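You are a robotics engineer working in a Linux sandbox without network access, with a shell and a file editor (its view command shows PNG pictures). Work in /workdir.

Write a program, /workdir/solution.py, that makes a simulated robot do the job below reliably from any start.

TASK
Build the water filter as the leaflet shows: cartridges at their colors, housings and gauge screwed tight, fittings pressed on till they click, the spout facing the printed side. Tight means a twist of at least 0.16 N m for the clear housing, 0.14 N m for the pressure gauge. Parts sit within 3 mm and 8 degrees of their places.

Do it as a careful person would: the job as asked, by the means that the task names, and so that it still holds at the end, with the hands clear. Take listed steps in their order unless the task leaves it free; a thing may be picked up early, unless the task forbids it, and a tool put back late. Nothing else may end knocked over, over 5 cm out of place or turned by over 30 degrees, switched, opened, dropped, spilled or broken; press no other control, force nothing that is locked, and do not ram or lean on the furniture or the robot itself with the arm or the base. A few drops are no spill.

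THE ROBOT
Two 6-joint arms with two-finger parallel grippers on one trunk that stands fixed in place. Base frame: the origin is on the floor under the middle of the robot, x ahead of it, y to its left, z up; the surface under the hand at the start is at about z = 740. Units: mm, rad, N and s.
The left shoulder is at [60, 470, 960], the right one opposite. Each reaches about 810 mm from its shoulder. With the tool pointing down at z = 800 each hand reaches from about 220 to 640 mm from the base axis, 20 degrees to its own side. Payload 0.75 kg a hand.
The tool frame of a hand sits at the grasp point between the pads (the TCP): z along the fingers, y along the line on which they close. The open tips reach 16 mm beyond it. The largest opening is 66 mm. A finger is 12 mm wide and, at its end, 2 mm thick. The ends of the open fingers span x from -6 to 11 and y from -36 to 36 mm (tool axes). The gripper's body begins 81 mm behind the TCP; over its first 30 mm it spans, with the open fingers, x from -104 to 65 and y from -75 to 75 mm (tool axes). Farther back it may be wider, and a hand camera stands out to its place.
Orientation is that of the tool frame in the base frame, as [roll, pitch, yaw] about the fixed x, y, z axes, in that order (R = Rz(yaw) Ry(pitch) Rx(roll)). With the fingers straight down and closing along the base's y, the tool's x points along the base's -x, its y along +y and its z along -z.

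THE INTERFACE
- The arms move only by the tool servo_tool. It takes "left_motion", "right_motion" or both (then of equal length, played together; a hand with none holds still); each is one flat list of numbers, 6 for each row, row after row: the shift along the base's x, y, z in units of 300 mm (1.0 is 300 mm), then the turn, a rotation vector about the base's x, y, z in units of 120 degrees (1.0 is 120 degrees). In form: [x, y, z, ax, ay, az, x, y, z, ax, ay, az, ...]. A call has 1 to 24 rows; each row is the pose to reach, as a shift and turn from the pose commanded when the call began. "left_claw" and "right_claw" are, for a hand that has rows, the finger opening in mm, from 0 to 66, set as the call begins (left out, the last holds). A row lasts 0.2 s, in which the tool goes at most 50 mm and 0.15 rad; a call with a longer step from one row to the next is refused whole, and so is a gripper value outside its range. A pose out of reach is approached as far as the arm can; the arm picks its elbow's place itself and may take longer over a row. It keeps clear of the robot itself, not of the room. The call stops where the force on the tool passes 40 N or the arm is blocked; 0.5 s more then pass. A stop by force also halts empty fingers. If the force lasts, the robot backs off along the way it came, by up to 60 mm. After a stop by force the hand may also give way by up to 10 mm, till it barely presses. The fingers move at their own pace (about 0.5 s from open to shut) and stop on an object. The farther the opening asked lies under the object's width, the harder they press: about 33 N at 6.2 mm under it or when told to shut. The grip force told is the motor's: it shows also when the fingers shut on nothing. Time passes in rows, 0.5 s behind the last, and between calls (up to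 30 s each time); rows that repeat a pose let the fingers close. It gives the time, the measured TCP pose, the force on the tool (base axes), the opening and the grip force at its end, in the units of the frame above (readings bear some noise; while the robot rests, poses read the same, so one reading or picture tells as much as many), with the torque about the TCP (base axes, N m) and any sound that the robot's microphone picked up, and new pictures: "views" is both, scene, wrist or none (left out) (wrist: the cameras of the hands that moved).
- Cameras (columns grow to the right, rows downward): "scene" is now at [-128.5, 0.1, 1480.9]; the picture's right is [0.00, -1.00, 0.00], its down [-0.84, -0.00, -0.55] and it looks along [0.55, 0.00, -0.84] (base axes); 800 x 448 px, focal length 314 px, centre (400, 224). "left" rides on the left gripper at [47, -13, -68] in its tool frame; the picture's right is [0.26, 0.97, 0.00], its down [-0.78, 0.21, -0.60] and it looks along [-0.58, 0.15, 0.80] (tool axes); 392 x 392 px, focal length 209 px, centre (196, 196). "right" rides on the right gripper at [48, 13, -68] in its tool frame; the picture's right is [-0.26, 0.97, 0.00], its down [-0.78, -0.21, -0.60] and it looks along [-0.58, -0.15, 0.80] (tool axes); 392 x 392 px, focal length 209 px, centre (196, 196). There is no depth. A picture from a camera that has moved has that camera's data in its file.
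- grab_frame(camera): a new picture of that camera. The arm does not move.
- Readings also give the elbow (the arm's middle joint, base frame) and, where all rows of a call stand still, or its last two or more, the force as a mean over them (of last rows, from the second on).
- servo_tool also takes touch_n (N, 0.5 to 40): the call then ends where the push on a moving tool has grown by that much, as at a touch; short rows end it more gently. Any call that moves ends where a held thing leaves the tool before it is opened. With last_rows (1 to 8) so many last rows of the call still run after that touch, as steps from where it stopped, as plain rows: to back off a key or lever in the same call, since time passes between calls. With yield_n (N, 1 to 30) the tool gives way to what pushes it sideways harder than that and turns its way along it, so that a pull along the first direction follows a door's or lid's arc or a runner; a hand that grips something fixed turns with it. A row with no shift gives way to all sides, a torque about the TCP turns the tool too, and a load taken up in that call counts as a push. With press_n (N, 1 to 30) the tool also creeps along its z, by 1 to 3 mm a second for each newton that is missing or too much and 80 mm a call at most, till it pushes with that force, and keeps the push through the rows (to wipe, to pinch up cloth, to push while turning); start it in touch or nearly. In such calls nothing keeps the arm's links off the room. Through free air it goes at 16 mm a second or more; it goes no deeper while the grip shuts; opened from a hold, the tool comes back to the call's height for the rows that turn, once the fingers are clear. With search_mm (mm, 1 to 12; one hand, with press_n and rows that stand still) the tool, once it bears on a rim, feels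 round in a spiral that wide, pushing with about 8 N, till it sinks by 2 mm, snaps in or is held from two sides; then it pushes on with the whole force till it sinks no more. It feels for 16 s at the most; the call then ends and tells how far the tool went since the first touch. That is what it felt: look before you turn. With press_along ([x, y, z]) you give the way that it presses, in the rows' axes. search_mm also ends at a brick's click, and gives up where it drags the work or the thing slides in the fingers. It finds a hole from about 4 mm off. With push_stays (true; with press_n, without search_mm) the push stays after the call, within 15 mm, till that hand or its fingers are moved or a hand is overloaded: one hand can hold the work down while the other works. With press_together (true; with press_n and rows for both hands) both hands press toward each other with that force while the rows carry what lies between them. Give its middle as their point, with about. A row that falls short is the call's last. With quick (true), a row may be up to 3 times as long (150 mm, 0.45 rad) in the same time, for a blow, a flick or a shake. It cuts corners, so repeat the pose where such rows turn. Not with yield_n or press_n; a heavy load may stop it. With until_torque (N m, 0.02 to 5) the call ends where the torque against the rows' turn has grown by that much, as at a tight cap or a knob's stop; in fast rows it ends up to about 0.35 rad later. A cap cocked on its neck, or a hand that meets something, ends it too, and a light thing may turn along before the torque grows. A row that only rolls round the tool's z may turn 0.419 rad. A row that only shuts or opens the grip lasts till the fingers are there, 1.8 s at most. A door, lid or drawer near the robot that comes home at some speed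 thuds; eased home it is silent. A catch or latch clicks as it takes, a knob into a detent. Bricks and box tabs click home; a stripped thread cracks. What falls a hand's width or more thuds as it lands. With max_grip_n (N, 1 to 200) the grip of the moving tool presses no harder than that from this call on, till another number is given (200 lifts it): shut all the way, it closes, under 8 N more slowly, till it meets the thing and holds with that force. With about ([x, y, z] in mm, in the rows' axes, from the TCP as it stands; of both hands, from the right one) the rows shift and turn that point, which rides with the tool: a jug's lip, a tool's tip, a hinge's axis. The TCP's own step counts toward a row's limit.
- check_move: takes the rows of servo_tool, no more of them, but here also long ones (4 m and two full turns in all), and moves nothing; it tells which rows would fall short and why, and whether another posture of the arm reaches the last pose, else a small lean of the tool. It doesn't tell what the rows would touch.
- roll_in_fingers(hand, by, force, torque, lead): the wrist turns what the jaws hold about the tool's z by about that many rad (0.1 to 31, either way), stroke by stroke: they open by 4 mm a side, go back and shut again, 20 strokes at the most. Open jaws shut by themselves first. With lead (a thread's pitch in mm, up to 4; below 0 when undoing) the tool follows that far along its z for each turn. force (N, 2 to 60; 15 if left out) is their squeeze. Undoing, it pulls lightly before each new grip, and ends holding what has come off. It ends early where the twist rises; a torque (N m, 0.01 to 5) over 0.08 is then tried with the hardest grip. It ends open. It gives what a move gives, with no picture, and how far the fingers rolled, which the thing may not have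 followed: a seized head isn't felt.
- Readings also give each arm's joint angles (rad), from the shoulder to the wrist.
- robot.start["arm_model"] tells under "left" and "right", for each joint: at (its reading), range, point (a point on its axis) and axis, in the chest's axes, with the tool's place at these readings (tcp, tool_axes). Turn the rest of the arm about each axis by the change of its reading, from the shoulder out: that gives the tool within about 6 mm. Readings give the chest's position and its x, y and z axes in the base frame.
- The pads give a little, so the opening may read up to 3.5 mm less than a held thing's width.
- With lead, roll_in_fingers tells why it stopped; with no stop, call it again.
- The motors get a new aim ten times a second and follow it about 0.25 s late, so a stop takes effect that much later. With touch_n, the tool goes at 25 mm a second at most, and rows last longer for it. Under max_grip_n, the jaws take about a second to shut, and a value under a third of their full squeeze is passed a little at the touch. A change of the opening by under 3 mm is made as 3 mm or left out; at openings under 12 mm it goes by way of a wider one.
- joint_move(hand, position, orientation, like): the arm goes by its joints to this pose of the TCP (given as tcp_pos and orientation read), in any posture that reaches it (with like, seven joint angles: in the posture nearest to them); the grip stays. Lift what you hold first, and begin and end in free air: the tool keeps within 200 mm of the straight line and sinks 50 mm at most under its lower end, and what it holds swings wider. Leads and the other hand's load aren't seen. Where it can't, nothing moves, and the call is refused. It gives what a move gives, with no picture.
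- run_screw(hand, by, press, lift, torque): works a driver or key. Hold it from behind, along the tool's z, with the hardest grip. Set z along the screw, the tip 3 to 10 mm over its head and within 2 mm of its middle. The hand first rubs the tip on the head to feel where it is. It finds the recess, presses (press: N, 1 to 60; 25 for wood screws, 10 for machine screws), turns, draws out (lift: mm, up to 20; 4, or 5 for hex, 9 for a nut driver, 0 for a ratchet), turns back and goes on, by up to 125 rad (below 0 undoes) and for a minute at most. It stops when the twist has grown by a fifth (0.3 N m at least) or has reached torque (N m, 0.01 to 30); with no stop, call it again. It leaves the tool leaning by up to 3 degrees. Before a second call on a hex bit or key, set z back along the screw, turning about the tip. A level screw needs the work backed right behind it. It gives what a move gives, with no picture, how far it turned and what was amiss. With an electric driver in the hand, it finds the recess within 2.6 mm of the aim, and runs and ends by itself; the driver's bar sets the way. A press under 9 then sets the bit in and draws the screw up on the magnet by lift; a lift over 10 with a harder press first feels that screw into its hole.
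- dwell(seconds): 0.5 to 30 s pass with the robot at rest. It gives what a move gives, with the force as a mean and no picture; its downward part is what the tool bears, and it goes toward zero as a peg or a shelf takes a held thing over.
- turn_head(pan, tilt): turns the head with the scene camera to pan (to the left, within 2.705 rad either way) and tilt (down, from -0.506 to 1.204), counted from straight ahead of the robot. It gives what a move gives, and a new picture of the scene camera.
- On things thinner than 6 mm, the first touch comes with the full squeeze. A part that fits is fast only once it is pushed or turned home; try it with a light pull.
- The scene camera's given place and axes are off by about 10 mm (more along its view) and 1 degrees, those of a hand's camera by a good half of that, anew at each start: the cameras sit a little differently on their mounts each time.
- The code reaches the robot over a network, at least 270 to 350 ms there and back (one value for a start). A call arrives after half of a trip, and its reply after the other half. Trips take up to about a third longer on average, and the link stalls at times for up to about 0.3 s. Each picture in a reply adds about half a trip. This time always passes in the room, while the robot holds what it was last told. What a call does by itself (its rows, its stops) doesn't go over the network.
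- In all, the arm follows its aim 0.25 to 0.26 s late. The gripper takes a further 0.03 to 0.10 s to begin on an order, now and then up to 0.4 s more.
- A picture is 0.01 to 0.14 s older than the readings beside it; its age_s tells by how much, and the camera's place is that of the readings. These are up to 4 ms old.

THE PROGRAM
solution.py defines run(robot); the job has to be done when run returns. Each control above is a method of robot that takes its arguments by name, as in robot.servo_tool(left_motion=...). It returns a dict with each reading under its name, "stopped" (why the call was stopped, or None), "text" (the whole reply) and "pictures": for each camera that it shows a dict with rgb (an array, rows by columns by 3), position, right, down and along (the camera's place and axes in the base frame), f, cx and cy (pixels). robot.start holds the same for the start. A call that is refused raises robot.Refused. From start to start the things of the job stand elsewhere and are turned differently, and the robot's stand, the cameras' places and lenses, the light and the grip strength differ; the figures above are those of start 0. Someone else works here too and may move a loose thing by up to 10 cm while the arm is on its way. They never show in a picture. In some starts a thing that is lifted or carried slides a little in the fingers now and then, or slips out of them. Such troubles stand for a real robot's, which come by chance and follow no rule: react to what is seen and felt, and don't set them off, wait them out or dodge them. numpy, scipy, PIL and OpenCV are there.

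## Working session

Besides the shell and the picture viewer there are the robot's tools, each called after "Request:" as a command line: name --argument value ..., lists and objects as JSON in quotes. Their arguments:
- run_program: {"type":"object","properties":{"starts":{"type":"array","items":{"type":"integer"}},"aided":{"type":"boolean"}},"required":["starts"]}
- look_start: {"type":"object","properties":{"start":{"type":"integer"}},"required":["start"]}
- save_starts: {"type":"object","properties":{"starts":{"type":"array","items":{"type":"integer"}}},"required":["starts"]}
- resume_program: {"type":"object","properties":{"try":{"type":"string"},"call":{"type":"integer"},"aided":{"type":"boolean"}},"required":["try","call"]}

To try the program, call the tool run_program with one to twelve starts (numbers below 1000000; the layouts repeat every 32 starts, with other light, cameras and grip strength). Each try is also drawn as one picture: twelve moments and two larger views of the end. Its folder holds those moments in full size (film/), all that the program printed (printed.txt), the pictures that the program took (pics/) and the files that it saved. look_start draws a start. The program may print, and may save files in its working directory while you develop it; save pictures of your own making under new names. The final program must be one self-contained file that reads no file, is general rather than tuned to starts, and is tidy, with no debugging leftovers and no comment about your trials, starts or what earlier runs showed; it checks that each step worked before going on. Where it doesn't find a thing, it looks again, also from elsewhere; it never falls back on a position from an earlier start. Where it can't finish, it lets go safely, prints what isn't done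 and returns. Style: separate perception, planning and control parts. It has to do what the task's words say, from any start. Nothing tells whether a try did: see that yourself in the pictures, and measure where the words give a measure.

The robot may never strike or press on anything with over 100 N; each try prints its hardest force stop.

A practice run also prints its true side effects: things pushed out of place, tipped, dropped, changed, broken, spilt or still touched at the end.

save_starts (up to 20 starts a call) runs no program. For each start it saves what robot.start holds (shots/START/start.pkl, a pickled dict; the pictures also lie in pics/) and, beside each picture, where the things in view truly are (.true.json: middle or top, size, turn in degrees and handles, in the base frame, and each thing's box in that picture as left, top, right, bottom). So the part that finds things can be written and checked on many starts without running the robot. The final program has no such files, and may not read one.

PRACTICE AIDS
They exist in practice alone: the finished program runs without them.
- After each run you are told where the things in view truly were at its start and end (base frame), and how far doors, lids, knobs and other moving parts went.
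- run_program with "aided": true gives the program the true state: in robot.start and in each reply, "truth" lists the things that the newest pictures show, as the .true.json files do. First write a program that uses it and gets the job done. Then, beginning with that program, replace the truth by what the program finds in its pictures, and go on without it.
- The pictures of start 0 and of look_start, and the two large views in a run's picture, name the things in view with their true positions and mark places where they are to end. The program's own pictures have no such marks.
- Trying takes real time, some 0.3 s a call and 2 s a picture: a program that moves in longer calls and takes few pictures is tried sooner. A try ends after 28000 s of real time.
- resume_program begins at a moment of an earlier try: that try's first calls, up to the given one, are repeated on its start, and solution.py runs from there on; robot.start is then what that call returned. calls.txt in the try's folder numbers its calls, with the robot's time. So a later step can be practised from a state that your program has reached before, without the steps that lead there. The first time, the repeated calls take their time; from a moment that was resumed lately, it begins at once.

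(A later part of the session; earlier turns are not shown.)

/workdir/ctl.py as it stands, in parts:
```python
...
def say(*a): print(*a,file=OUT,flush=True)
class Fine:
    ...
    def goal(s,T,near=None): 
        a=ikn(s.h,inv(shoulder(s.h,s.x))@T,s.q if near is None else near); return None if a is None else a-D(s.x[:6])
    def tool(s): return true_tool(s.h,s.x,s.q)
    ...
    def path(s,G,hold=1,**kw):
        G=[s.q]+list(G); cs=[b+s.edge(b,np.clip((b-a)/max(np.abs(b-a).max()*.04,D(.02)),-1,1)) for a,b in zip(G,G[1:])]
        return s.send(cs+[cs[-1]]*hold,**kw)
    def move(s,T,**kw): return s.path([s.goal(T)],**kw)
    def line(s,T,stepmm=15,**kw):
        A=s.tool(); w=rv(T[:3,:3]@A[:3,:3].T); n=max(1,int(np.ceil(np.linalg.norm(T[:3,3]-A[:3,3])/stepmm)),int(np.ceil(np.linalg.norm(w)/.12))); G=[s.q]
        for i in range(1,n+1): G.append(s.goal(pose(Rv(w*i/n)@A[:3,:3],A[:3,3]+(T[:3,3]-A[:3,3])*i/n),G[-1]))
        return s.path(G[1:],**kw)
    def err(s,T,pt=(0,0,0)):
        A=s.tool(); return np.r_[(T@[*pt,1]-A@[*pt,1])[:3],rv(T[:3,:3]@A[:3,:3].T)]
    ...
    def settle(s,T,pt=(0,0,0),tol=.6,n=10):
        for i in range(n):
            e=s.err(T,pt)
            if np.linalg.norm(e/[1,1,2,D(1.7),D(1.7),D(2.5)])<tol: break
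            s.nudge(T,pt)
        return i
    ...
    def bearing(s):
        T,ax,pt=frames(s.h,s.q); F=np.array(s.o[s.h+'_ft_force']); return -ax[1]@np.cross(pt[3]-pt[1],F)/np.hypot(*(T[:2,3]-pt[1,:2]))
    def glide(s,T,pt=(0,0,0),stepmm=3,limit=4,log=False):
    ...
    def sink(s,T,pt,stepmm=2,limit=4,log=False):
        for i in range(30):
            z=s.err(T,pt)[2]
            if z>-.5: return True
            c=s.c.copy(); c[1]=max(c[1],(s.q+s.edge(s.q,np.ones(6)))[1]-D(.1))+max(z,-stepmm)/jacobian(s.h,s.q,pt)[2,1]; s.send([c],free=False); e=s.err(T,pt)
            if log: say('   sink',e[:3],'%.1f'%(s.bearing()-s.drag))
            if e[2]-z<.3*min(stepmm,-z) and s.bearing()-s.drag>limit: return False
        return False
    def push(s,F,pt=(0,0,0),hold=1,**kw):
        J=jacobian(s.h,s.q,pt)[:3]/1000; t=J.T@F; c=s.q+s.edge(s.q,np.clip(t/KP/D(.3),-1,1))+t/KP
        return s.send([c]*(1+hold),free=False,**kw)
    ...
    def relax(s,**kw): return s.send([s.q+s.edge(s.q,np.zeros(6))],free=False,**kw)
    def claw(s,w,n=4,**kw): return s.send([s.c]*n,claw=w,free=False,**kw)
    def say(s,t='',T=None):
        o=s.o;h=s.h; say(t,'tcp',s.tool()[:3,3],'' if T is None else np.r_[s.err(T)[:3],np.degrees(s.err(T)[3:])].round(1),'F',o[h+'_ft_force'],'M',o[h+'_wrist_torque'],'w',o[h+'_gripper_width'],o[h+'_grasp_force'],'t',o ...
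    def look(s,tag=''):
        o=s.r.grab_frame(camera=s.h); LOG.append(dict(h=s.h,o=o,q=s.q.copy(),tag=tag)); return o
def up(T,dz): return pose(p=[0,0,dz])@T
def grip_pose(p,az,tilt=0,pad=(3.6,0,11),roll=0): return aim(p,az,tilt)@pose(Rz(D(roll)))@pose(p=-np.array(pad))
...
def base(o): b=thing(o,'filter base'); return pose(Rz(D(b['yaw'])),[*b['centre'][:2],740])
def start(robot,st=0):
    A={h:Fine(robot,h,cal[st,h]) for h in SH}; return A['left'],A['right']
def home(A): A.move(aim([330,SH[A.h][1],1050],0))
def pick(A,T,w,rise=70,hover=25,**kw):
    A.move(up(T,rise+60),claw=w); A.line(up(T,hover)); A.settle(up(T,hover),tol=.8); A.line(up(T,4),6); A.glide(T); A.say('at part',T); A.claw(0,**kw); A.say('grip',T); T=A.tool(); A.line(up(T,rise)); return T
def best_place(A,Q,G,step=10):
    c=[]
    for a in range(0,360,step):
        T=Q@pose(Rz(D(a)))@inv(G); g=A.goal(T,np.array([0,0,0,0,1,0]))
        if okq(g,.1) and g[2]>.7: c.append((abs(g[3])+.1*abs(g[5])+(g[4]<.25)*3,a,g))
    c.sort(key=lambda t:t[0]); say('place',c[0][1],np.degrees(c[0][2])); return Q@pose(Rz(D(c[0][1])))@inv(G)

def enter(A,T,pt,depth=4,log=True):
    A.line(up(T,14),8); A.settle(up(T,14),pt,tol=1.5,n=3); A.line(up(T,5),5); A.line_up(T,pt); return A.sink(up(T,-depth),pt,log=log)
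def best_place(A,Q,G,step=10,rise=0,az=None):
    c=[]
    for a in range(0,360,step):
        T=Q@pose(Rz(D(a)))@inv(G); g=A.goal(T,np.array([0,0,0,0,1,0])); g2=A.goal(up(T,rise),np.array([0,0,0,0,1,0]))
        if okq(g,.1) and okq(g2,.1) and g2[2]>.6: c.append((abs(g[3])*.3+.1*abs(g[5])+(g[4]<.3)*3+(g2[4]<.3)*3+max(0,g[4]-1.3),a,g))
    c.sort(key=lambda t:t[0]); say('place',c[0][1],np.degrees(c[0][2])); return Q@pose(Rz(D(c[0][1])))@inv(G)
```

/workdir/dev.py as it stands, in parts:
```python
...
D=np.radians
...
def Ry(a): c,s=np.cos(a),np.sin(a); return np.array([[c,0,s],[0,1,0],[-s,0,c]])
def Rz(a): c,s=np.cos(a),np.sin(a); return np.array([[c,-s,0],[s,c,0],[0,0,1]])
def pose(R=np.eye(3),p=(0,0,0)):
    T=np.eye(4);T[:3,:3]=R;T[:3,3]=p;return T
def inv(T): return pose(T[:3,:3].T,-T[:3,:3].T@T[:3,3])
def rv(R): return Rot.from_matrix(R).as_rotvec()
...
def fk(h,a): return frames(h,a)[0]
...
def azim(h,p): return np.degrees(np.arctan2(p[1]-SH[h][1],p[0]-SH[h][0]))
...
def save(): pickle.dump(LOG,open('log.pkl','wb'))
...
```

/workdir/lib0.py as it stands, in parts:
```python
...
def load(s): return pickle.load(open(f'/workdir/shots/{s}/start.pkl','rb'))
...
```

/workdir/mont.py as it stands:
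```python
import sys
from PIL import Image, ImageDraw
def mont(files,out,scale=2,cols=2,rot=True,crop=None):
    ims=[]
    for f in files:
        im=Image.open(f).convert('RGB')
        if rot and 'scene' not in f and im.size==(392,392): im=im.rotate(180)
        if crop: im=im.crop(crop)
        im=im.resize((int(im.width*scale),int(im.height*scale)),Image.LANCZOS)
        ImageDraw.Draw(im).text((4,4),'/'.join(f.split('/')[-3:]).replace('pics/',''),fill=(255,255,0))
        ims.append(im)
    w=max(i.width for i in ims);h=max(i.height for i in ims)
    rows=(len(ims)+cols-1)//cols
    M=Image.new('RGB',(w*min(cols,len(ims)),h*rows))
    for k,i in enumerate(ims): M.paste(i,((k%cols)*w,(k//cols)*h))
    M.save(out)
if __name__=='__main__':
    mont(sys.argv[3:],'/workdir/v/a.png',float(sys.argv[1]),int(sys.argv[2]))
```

Request:
resume_program --try "016_start0" --call 204 --aided true

```text
start 0: the program ran to its end; ended at 525 s after 134 calls; force stops 0; side effects: none; picture: runs/021_start0/film.png
truly, at the start (base frame, mm): filter base middle [432.0, 57.0, 775.0], turned -90.0 degrees; rubber seal middle [306.0, 459.0, 744.0], turned -147.0 degrees; white cartridge middle [601.0, 367.0, 785.0], turned 104.0 degrees; blue centering cap middle [289.0, 189.0, 748.0], turned -48.0 degrees; rubber seal middle [408.0, 413.0, 744.0], turned 44.0 degrees; black cartridge middle [635.0, 476.0, 785.0], turned 85.0 degrees; blue centering cap middle [351.0, 335.0, 748.0], turned -115.0 degrees; rubber seal middle [271.0, 365.0, 744.0], turned 120.0 degrees; orange cartridge middle [609.0, 170.0, 785.0], turned -153.0 degrees; blue centering cap middle [513.0, 328.0, 748.0], turned 21.0 degrees; inlet elbow middle [235.0, 102.0, 749.0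], turned -106.0 degrees; red port cap middle [288.0, 48.0, 749.0], turned -126.0 degrees; green flow knob middle [309.0, -224.0, 751.0], turned -172.0 degrees; pressure gauge middle [396.0, -260.0, 756.0], turned 146.0 degrees; clear housing middle [599.0, -63.0, 768.0], turned 103.0 degrees; clear housing middle [666.0, -195.0, 768.0], turned -10.0 degrees
truly, at the end (base frame, mm): filter base middle [399.0, -38.0, 775.0], turned -89.0 degrees; rubber seal middle [306.0, 459.0, 744.0], turned -147.0 degrees; white cartridge middle [601.0, 367.0, 785.0], turned 104.0 degrees; blue centering cap middle [289.0, 189.0, 748.0], turned -48.0 degrees; rubber seal middle [408.0, 413.0, 744.0], turned 44.0 degrees; black cartridge middle [635.0, 476.0, 785.0], turned 85.0 degrees; blue centering cap middle [351.0, 335.0, 748.0], turned -115.0 degrees; rubber seal middle [271.0, 365.0, 744.0], turned 120.0 degrees; orange cartridge middle [609.0, 170.0, 785.0], turned -153.0 degrees; blue centering cap middle [513.0, 328.0, 748.0], turned 21.0 degrees; inlet elbow middle [235.0, 102.0, 749.0], turned -106.0 degrees; red port cap middle [355.0, -39.0, 777.0], turned -131.0 degrees; green flow knob middle [356.0, -101.0, 777.0], turned -165.0 degrees; pressure gauge middle [354.0, 23.0, 783.0], turned -63.0 degrees; clear housing middle [599.0, -63.0, 768.0], turned 103.0 degrees; clear housing middle [666.0, -195.0, 768.0], turned -10.0 degrees
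```

```bash
cd /workdir; cut -c1-170 runs/021_start0/t.txt | head -70; python3 mont.py 0.9 4 $(ls runs/021_start0/pics/*right.png | tail -4)
```

```text
at part tcp [ 551.77 -426.33  774.31] [-0.4  0.1 -0.5 -0.1 -0.1  0.3] F [-10.6, 0.7, 5.6] M [0.18, 0.1, 0.04] w 66.0 0.0 t 318.6
grip tcp [ 552.07 -426.31  774.31] [-0.7  0.1 -0.5 -0.  -0.   0.1] F [-8.8, 1.3, 4.7] M [-0.01, 0.05, 0.13] w 55.4 32.7 t 320.5
place 290 [ 22.07  42.92  81.   -60.65  74.87 -57.26]
   sink [ 0.49  0.26 -9.11] -1.2
   sink [ 1.29  0.33 -6.58] -1.8
   sink [ 2.38  0.81 -4.37] -1.2
   sink [ 2.87  1.23 -3.16] 0.3
   sink [ 2.87  1.23 -3.16] 1.5
   sink [ 2.9   1.21 -3.16] 3.3
   sink [ 2.35  2.39 -3.16] 4.1
down tcp [ 567.61 -444.3   857.02] [ 1.  -0.1  1.   1.2 -0.6 -0.1] F [-11.9, -4.2, 8.2] M [0.4, -0.12, 0.19] w 55.4 33.4 t 339.3
   lined up 9 [0.13 0.23] [ 0.19 -0.1   0.02]
   sink [ 0.29  0.16 -3.45] -0.8
   sink [ 0.54  0.33 -2.14] 1.5
   sink [2.49 2.77 0.55] 0.3
True
   sink [  2.49   2.77 -11.45] 5.5
down tcp [ 426.76 -126.99  898.42] [ 0.8  1.5 -9.4  0.6 -0.8  0. ] F [-3.4, -3.4, 7.5] M [-0.01, 0.2, -0.04] w 55.4 33.3 t 393.5
0 0 [ -0.6   0.7 131.5] q6 -88 lag 0.47 0.03 55.8 -89.0
0 1 [  1.6   0.9 131. ] q6 -28 lag 0.37 0.02 55.8 -89.0
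0 2 [  3.3  -0.8 130.5] q6 32 lag 0.55 0.01 55.4 -89.0
0 3 [  2.8  -3.  129.9] q6 92 lag 0.50 0.1 55.8 -89.0
0 4 [  0.7  -3.5 129.2] q6 152 lag 0.48 0.05 55.4 -89.0
1 0 [  0.7  -1.  121.3] q6 -88 lag 0.53 0.09 54.8 -89.0
1 1 [  1.1  -1.  121. ] q6 -28 lag 0.45 0.03 54.8 -89.0
1 2 [  1.3  -1.3 120.5] q6 32 lag 0.45 0.05 54.8 -89.0
1 3 [  1.3  -1.3 120. ] q6 92 lag 0.40 0.08 54.8 -89.0
1 4 [  0.8  -1.8 119.4] q6 152 lag 0.31 0.04 54.8 -89.0
2 0 [  0.2  -0.9 121.8] q6 -88 lag 0.60 0.06 55.4 -89.0
2 1 [  0.7  -0.6 121.5] q6 -28 lag 0.52 0.05 55.4 -89.0
2 2 [  1.3  -1.2 120.9] q6 32 lag 0.57 0.0 55.4 -89.0
2 3 [  1.2  -2.  120.3] q6 92 lag 0.42 0.11 55.4 -89.0
2 4 [  0.6  -2.3 119.7] q6 152 lag 0.76 0.05 55.4 -89.0
3 0 [  0.5  -1.  124.4] q6 -88 lag 0.20 0.04 55.8 -89.0
3 1 [  0.9  -1.  123.8] q6 -29 lag 0.42 0.02 55.8 -89.0
   >> stopped in row 7 (right hand) : the torque grew by the amount asked; the commanded pose is now the measured one
   STOP stopped in row 7 (right hand): the torque grew by the amount asked; the commanded pose is now the measured one
3 2 [  1.1  -1.2 123.3] q6 30 lag 0.00 -0.32 55.8 -89.0
[  1.1  -1.2 123.3] q6 30.3 lag 0.70 -0.11 55.8 -89.0
[  1.1  -1.3 123.3] q6 30.3 lag 1.41 -0.01 55.8 -89.0
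[  1.1  -1.3 123.3] q6 30.3 lag 2.11 0.28 55.8 -89.0
[  1.1  -1.3 123.3] q6 30.3 lag 2.75 0.32 55.8 -89.0
[  1.1  -1.3 123.3] q6 31.0 lag 2.82 0.42 55.8 -89.0
[  1.1  -1.3 123.3] q6 31.9 lag 2.61 0.37 55.8 -89.0
[  1.1  -1.3 123.3] q6 32.6 lag 2.62 0.39 55.8 -89.0
[  1.2  -1.2 123.2] q6 33.4 lag 2.46 0.34 55.8 -89.0
```

View /workdir/v/a.png

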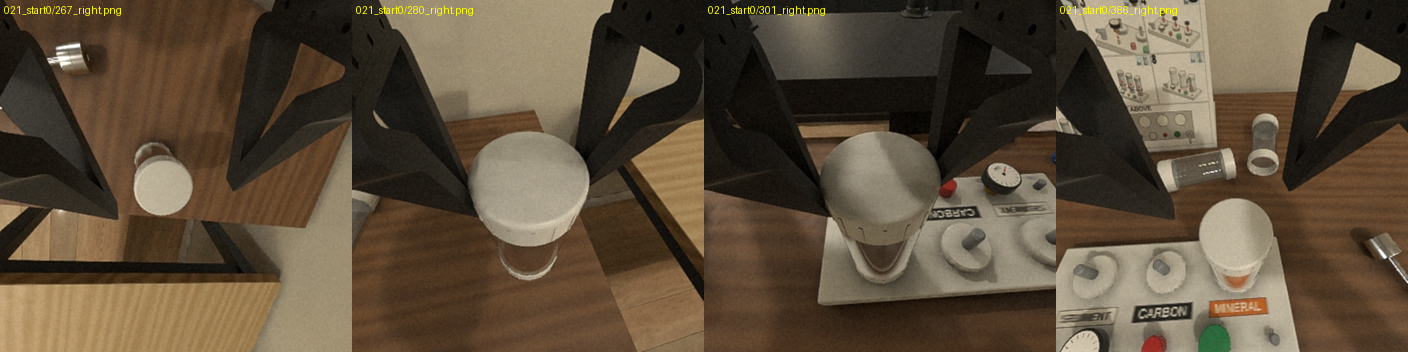

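```bash
cd /workdir
cat >> ctl.py <<'EOF'
def press(A,p,tilt=0,az=None,pad=(3.6,0,16.4),w=0):
    T=grip_pose(p,azim(A.h,p) if az is None else az,tilt,pad=pad); A.move(up(T,60),claw=w); enter(A,T,pad,6,log=False)
    for F in(5,8,11,14,18,22,26,30):
        o=A.push([0,0,-F],pad); say('press',F,A.err(T,pad)[:3],'%.1f'%(A.bearing()-A.drag))
        if 'heard' in o or o['stopped']: break
    A.line(up(T,60),views='wrist')
EOF
cat > solution.py <<'EOF'
import sys; sys.path.insert(0,'/workdir')
from ctl import *
def run(robot):
    L,R=start(robot); A=R; B=base(R.o)
    P=pose(Rz(D(-161))@Ry(D(96.5))@Rz(np.pi/2),[465.2,-333.3,758]); p=(P@[0,0,12,1])[:3]
    T=grip_pose(p,19,45,pad=(3,0,8)); T=pick(A,T,50,rise=150,hover=35); G=inv(T)@P; pt=G[:3,3]; A.look('held')
    q=np.array([560,-300,740]); T=best_place(A,pose(p=q),G,rise=60); Q=T@G
    A.move(up(T,60)); A.line(up(T,8),8); A.settle(up(T,8),pt,tol=1.5); A.sink(up(T,-4),pt); A.say('down',T); A.claw(50); T=A.tool(); A.line(T@pose(p=[0,0,-60]),views='both'); 
    A.line(T@pose(p=[0,0,-20])); A.settle(T@pose(p=[0,0,-20])); A.line(up(T,1),5); A.settle(up(T,1)); A.claw(0); A.say('again',T); A.line(up(T,90))
    Q=B@pose(Rz(-np.pi/2),[124,-44,39]); T=Q@inv(G); say(np.degrees(A.goal(T))); A.move(up(T,60)); say(enter(A,T,pt,5)); A.look('in'); say(A.glide(up(T,-14),pt,stepmm=2,log=True)); 
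    for F in(5,8,11,14,18,22):
        o=A.push([0,0,-F],pt); A.say('push %d %.1f'%(F,A.bearing()-A.drag),T)
        if 'heard' in o or o['stopped']: break
    A.relax(); A.claw(50); A.line(A.tool()@pose(p=[0,0,-70]),views='both'); home(A)
    A=L; P=pose(Rz(D(164))@Ry(np.pi/2)@Rz(D(-90+8)),[235,94,750.6])@pose(p=[0,0,-15]); say(P)
    y=P[:3,0]; d=np.array([np.cos(D(-16))*np.sin(D(40)),np.sin(D(-16))*np.sin(D(40)),-np.cos(D(40))]); d-=y*(d@y); d/=np.linalg.norm(d)
    T=pose(np.c_[np.cross(y,d),y,d],(P@[8.5,0,21,1])[:3])@pose(p=[-3.6,0,-12.5]); say(np.degrees(A.goal(T)))
    c=A.goal(T); say(robot.check_move(left_motion=[*map(float,(fk('left',c)[:3,3]-fk('left',A.c)[:3,3])/300),*map(float,rv(fk('left',c)[:3,:3]@fk('left',A.c)[:3,:3].T)/D(120))]))
    save()
EOF
```

```text
(no output)
```

Request:
resume_program --try "016_start0" --call 204 --aided true

```text
start 0: the program ran to its end; ended at 441 s after 94 calls; force stops 3, the hardest at 49 N; side effects: none; picture: runs/022_start0/film.png
truly, at the start (base frame, mm): filter base middle [432.0, 57.0, 775.0], turned -90.0 degrees; rubber seal middle [306.0, 459.0, 744.0], turned -147.0 degrees; white cartridge middle [601.0, 367.0, 785.0], turned 104.0 degrees; blue centering cap middle [289.0, 189.0, 748.0], turned -48.0 degrees; rubber seal middle [408.0, 413.0, 744.0], turned 44.0 degrees; black cartridge middle [635.0, 476.0, 785.0], turned 85.0 degrees; blue centering cap middle [351.0, 335.0, 748.0], turned -115.0 degrees; rubber seal middle [271.0, 365.0, 744.0], turned 120.0 degrees; orange cartridge middle [609.0, 170.0, 785.0], turned -153.0 degrees; blue centering cap middle [513.0, 328.0, 748.0], turned 21.0 degrees; inlet elbow middle [235.0, 102.0, 749.0], turned -106.0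 degrees; red port cap middle [288.0, 48.0, 749.0], turned -126.0 degrees; green flow knob middle [309.0, -224.0, 751.0], turned -172.0 degrees; pressure gauge middle [396.0, -260.0, 756.0], turned 146.0 degrees; clear housing middle [599.0, -63.0, 768.0], turned 103.0 degrees; clear housing middle [666.0, -195.0, 768.0], turned -10.0 degrees
truly, at the end (base frame, mm): filter base middle [397.0, -37.0, 775.0], turned -89.0 degrees; rubber seal middle [306.0, 459.0, 744.0], turned -147.0 degrees; white cartridge middle [601.0, 367.0, 785.0], turned 104.0 degrees; blue centering cap middle [289.0, 189.0, 748.0], turned -48.0 degrees; rubber seal middle [408.0, 413.0, 744.0], turned 44.0 degrees; black cartridge middle [635.0, 476.0, 785.0], turned 85.0 degrees; blue centering cap middle [351.0, 335.0, 748.0], turned -115.0 degrees; rubber seal middle [271.0, 365.0, 744.0], turned 120.0 degrees; orange cartridge middle [609.0, 170.0, 785.0], turned -153.0 degrees; blue centering cap middle [513.0, 328.0, 748.0], turned 21.0 degrees; inlet elbow middle [235.0, 102.0, 749.0], turned -106.0 degrees; red port cap middle [353.0, -38.0, 777.0], turned -131.0 degrees; green flow knob middle [354.0, -100.0, 777.0], turned -166.0 degrees; pressure gauge middle [352.0, 24.0, 783.0], turned -63.0 degrees; clear housing middle [613.0, -57.0, 769.0], turned 14.0 degrees; clear housing middle [672.0, -166.0, 769.0], turned 77.0 degrees
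```

```bash
cd /workdir; cut -c1-400 runs/022_start0/t.txt | head -60; python3 mont.py 0.9 4 $(ls runs/022_start0/pics/*right.png | tail -4)
```

```text
at part tcp [ 451.02 -337.84  764.5 ] [-0.4 -0.5 -0.1 -0.2 -0.   0. ] F [-2.0, 1.1, 5.3] M [0.14, -0.17, -0.07] w 50.5 0.0 t 319.8
grip tcp [ 451.11 -338.16  764.11] [-0.5 -0.2  0.3 -0.2  0.1 -0. ] F [1.6, -0.7, 7.4] M [-0.15, 0.34, 0.09] w 33.3 33.2 t 321.7
place 30 [ 36.9   60.32  66.13 -55.76  74.99 -53.85]
   >> stopped in row 1 (right hand) : the force on the tool passed its limit at 44 N (the readings are from after the stop); the commanded pose is now the measured one
   STOP stopped in row 1 (right hand): the force on the tool passed its limit at 44 N (the readings are from after the stop); the commanded pose is now the measured one
   >> stopped in row 1 (right hand) : the force on the tool passed its limit at 44 N (the readings are from after the stop); the commanded pose is now the measured one
   STOP stopped in row 1 (right hand): the force on the tool passed its limit at 44 N (the readings are from after the stop); the commanded pose is now the measured one
down tcp [ 562.88 -292.93  780.74] [ -6.8  -0.3 -26.6  -1.7   2.8   0.8] F [11.7, 2.3, 28.2] M [4.21, 2.93, -1.48] w 33.3 32.8 t 345.4
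again tcp [ 562.77 -293.13  781.75] [ 0.5  0.4 -0.4 -0.1 -0.   0. ] F [-6.0, -5.4, 4.0] M [0.15, -0.13, 0.23] w 0.0 24.0 t 370.1
[  25.87   31.21  122.19  -90.9   -42.97 -141.5 ]
   >> right hand out of reach, approached as far as the arm can : row 14 (row 14: joint 6 at its end (1 is at the shoulder); short by 21.0 mm and 0.157 rad)
   >> right hand out of reach, approached as far as the arm can : row 1 (row 1: the arm can't take that pose from this posture; short by 31.0 mm and 0.122 rad)
   >> right hand out of reach, approached as far as the arm can : row 2 (row 2: joint 6 at its end (1 is at the shoulder); short by 11.0 mm and 0.052 rad)
   >> right hand out of reach, approached as far as the arm can : row 1 (row 1: joint 6 at its end (1 is at the shoulder); short by 29.0 mm and 0.105 rad)
   >> right hand out of reach, approached as far as the arm can : row 1 (row 1: joint 6 at its end (1 is at the shoulder); short by 38.0 mm and 0.122 rad)
   >> right hand out of reach, approached as far as the arm can : row 1 (row 1: joint 6 at its end (1 is at the shoulder); short by 26.0 mm and 0.122 rad)
   >> right hand out of reach, approached as far as the arm can : row 1 (row 1: joint 6 at its end (1 is at the shoulder); short by 11.0 mm and 0.07 rad)
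   >> right hand out of reach, approached as far as the arm can : row 1 (row 1: joint 6 at its end (1 is at the shoulder); short by 37.0 mm and 0.122 rad)
   lined up 13 [-1.42 -1.23] [-0.18  0.12 -1.03]
   sink [ -4.93   0.6  -11.43] -2.7
   sink [-5.07  0.49 -9.63] -2.1
   sink [-4.87  0.88 -8.54] -3.0
   sink [-3.09  2.63 -6.06] -2.6
   sink [-3.04  2.72 -5.06] -2.4
   sink [-1.79  3.04 -3.53] -1.3
   sink [-2.3   2.71 -3.48] 0.4
   sink [-1.88  2.59 -3.52] 0.9
   sink [-2.14  2.58 -3.54] 3.7
   sink [-2.39  2.55 -3.47] 3.5
   sink [-2.46  2.52 -3.52] 5.1
False
   glide [-4.68  0.84 -9.92] 2.7
   glide [-4.66  0.82 -9.96] 3.4
   glide [-4.74  0.91 -9.97] 4.4
False
push 5 -4.4 tcp [ 380.29 -176.72  783.13] [-24.    6.2  10.    0.5  -0.5   6.6] F [-4.8, -2.0, 2.5] M [0.22, 0.05, 0.28] w 0.0 24.3 t 426.1
push 8 0.1 tcp [ 398.73 -182.13  779.1 ] [-42.4  11.6  14.    1.4  -0.4  13.3] F [-4.8, -3.6, 8.6] M [0.41, 0.03, 0.23] w 0.0 23.7 t 427.4
push 11 5.7 tcp [ 419.91 -187.6   778.93] [-63.6  17.1  14.2   2.5   0.6  20. ] F [-3.8, -2.5, 15.9] M [0.62, -0.03, 0.3] w 0.0 24.0 t 428.7
push 14 8.7 tcp [ 442.76 -194.82  779.43] [-86.5  24.3  13.7   3.7   2.5  27. ] F [-5.2, -4.1, 20.5] M [0.6, -0.13, 0.28] w 0.0 23.4 t 430.0
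   >> stopped in row 2 (right hand) : the force on the tool passed its limit at 49 N (the readings are from after the stop); the commanded pose is now the measured one
   STOP stopped in row 2 (right hand): the force on the tool passed its limit at 49 N (the readings are from after the stop); the commanded pose is now the measured one
push 18 -6.4 tcp [ 453.75 -202.98  773.43] [-97.5  32.5  19.7   5.8   3.4  30.7] F [-1.5, -2.3, -0.5] M [-0.19, 0.02, -0.2] w 0.0 0.1 t 431.4
   >> right hand out of reach, approached as far as the arm can : row 7 (row 7: the arm can't take that pose from this posture; short by 6.0 mm and 0.052 rad)
   >> right hand out of reach, approached as far as the arm can : row 1 (row 1: the arm can't take that pose from this posture; short by 11.0 mm and 0.122 rad)
[[  0.27  -0.04  -0.96 249.42]
 [  0.95  -0.13   0.28  89.87]
 [ -0.14  -0.99   0.   750.6 ]
 [  0.     0.     0.     1.  ]]
[-80.61  29.99 128.2  -80.24 -30.8   22.59]
{'stopped': None, 'text': "left hand would fall short: row 1 (row 1: the arm would meet the robot's body; short by 81.0 mm and 0.122 rad; no clear posture reaches the last pose from here)", 'left hand would fall short': "row 1 (row 1: the arm would meet the robot's body; short by 81.0 mm and 0.122 rad; no clear posture reaches the last pose from here)", 'truth': [{'name': 'filter base', 'centre': 
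```

View /workdir/v/a.png

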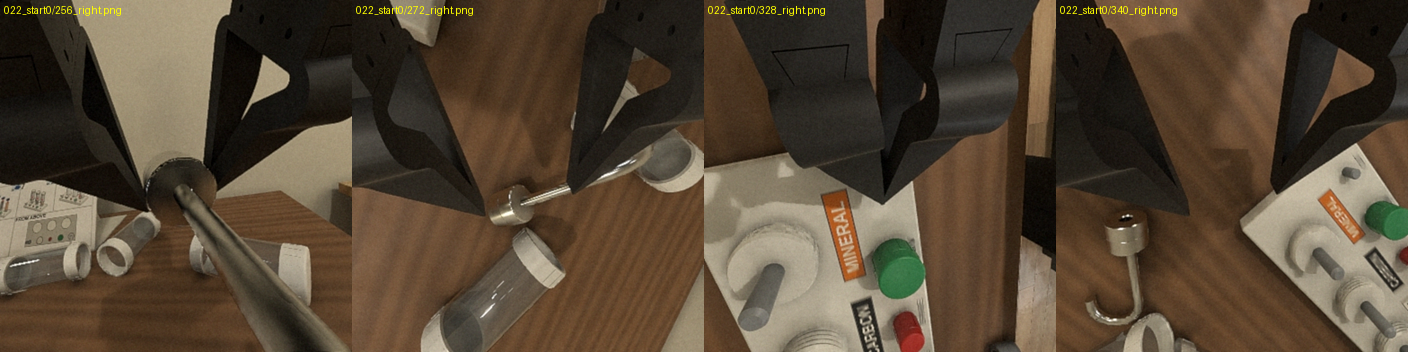

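```bash
cd /workdir
python3 - <<'EOF'
import pickle,json,numpy as np
Z=[]
for s in range(32):
    t=json.load(open(f'/workdir/shots/{s}/pics/000_scene.true.json'))['things']; st=pickle.load(open(f'/workdir/shots/{s}/start.pkl','rb'))
    b=[x for x in t if x['name']=='filter base'][0]; H=[(int(x['centre'][0]),int(x['centre'][1]),int(x['tilt'])) for x in t if 'housing' in x['name']]
    odd=[(x['name'][:6],x['tilt']) for x in t if x['tilt'] not in(0,) and 'housing' not in x['name']]
    print(s,b['centre'],b['yaw'],H,odd,np.round(st['chest position'],0))
EOF
```

```text
0 [432.0, 57.0, 775.0] -90.0 [(599, -63, 90), (666, -195, 90)] [('inlet ', 91)] [ -0.   0. 960.]
1 [479.0, -22.0, 775.0] 90.0 [(633, -126, 90), (728, -257, 90)] [('inlet ', 91)] [  0.  -0. 960.]
2 [483.0, 32.0, 775.0] -11.0 [(706, -150, 90), (545, -154, 90)] [('inlet ', 91)] [ -0.  -0. 960.]
3 [429.0, -41.0, 775.0] 175.0 [(554, -209, 90), (651, -329, 90)] [('inlet ', 91)] [  0.  -0. 960.]
4 [523.0, 120.0, 775.0] -92.0 [(537, -83, 90), (684, -195, 90)] [('inlet ', 91)] [  0.  -0. 960.]
5 [498.0, 158.0, 775.0] 88.0 [(587, -69, 90), (644, -173, 90)] [('inlet ', 91)] [ -0.   0. 960.]
6 [370.0, -18.0, 775.0] 120.0 [(547, -230, 90), (498, -310, 90)] [('inlet ', 91)] [  0.  -0. 960.]
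7 [405.0, 0.0, 775.0] -90.0 [(477, -238, 90), (603, -324, 90)] [('inlet ', 91)] [  0.  -0. 960.]
8 [491.0, 57.0, 775.0] 69.0 [(489, -167, 0), (639, -219, 90)] [('inlet ', 91)] [ -0.   0. 960.]
9 [502.0, -12.0, 775.0] -176.0 [(556, -214, 90), (574, -311, 90)] [('inlet ', 91)] [ -0.  -0. 960.]
10 [443.0, -2.0, 775.0] 106.0 [(598, -143, 0), (574, -338, 90)] [('inlet ', 91)] [  0.   0. 960.]
11 [437.0, 0.0, 775.0] -87.0 [(559, -135, 90), (502, -348, 90)] [('inlet ', 91)] [ -0.  -0. 960.]
12 [455.0, 50.0, 775.0] -90.0 [(527, -164, 90), (456, -283, 90)] [('inlet ', 91)] [ -0.  -0. 960.]
13 [505.0, 0.0, 775.0] -90.0 [(589, -224, 90), (499, -227, 0)] [('inlet ', 91)] [ -0.   0. 960.]
14 [318.0, -28.0, 775.0] -83.0 [(498, -151, 90), (489, -295, 0)] [('inlet ', 91)] [ -0.   0. 960.]
15 [389.0, 25.0, 775.0] -85.0 [(423, -221, 90), (535, -363, 90)] [('inlet ', 91)] [  0.  -0. 960.]
16 [459.0, 88.0, 775.0] -59.0 [(624, -130, 90), (667, -224, 90)] [('inlet ', 91)] [ -0.   0. 960.]
17 [486.0, 169.0, 775.0] 85.0 [(517, -82, 90), (679, -118, 90), (676, -259, 90)] [('inlet ', 91)] [  0.   0. 960.]
18 [403.0, 4.0, 775.0] -123.0 [(534, -264, 90), (460, -316, 0)] [('inlet ', 91)] [  0.  -0. 960.]
19 [448.0, 115.0, 775.0] -92.0 [(400, -132, 90), (561, -166, 90)] [('inlet ', 91)] [ -0.   0. 960.]
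20 [455.0, 50.0, 775.0] -90.0 [(667, -263, 90), (488, -167, 0)] [('inlet ', 91)] [ -0.  -0. 960.]
21 [512.0, 135.0, 775.0] -92.0 [(657, -100, 90), (690, -211, 90)] [('inlet ', 91)] [ -0.  -0. 960.]
22 [462.0, 1.0, 775.0] -91.0 [(599, -219, 90), (638, -353, 90)] [('inlet ', 91)] [ -0.   0. 960.]
23 [596.0, -73.0, 775.0] 110.0 [(644, -285, 90), (581, -379, 90)] [('inlet ', 91)] [ -0.   0. 960.]
24 [378.0, 1.0, 775.0] 143.0 [(520, -211, 90), (562, -303, 90)] [('inlet ', 91)] [ -0.   0. 960.]
25 [378.0, 88.0, 775.0] -28.0 [(652, -178, 90), (663, -307, 90)] [('inlet ', 91)] [  0.  -0. 960.]
26 [540.0, -39.0, 775.0] 97.0 [(473, -274, 90), (640, -303, 0)] [('inlet ', 91)] [ -0.  -0. 960.]
27 [587.0, 48.0, 775.0] 100.0 [(541, -192, 0), (687, -281, 90)] [('inlet ', 91)] [  0.  -0. 960.]
28 [453.0, -36.0, 775.0] -165.0 [(662, -219, 90), (515, -294, 90), (755, -425, 90)] [('inlet ', 91)] [  0.   0. 960.]
29 [496.0, 24.0, 775.0] 107.0 [(542, -217, 90), (593, -369, 90)] [('inlet ', 91)] [  0.   0. 960.]
30 [542.0, -45.0, 775.0] -92.0 [(506, -282, 90), (504, -417, 90)] [('inlet ', 91)] [ -0.   0. 960.]
31 [472.0, 178.0, 775.0] -96.0 [(524, -23, 90), (580, -168, 90)] [('inlet ', 91)] [ -0.   0. 960.]
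```

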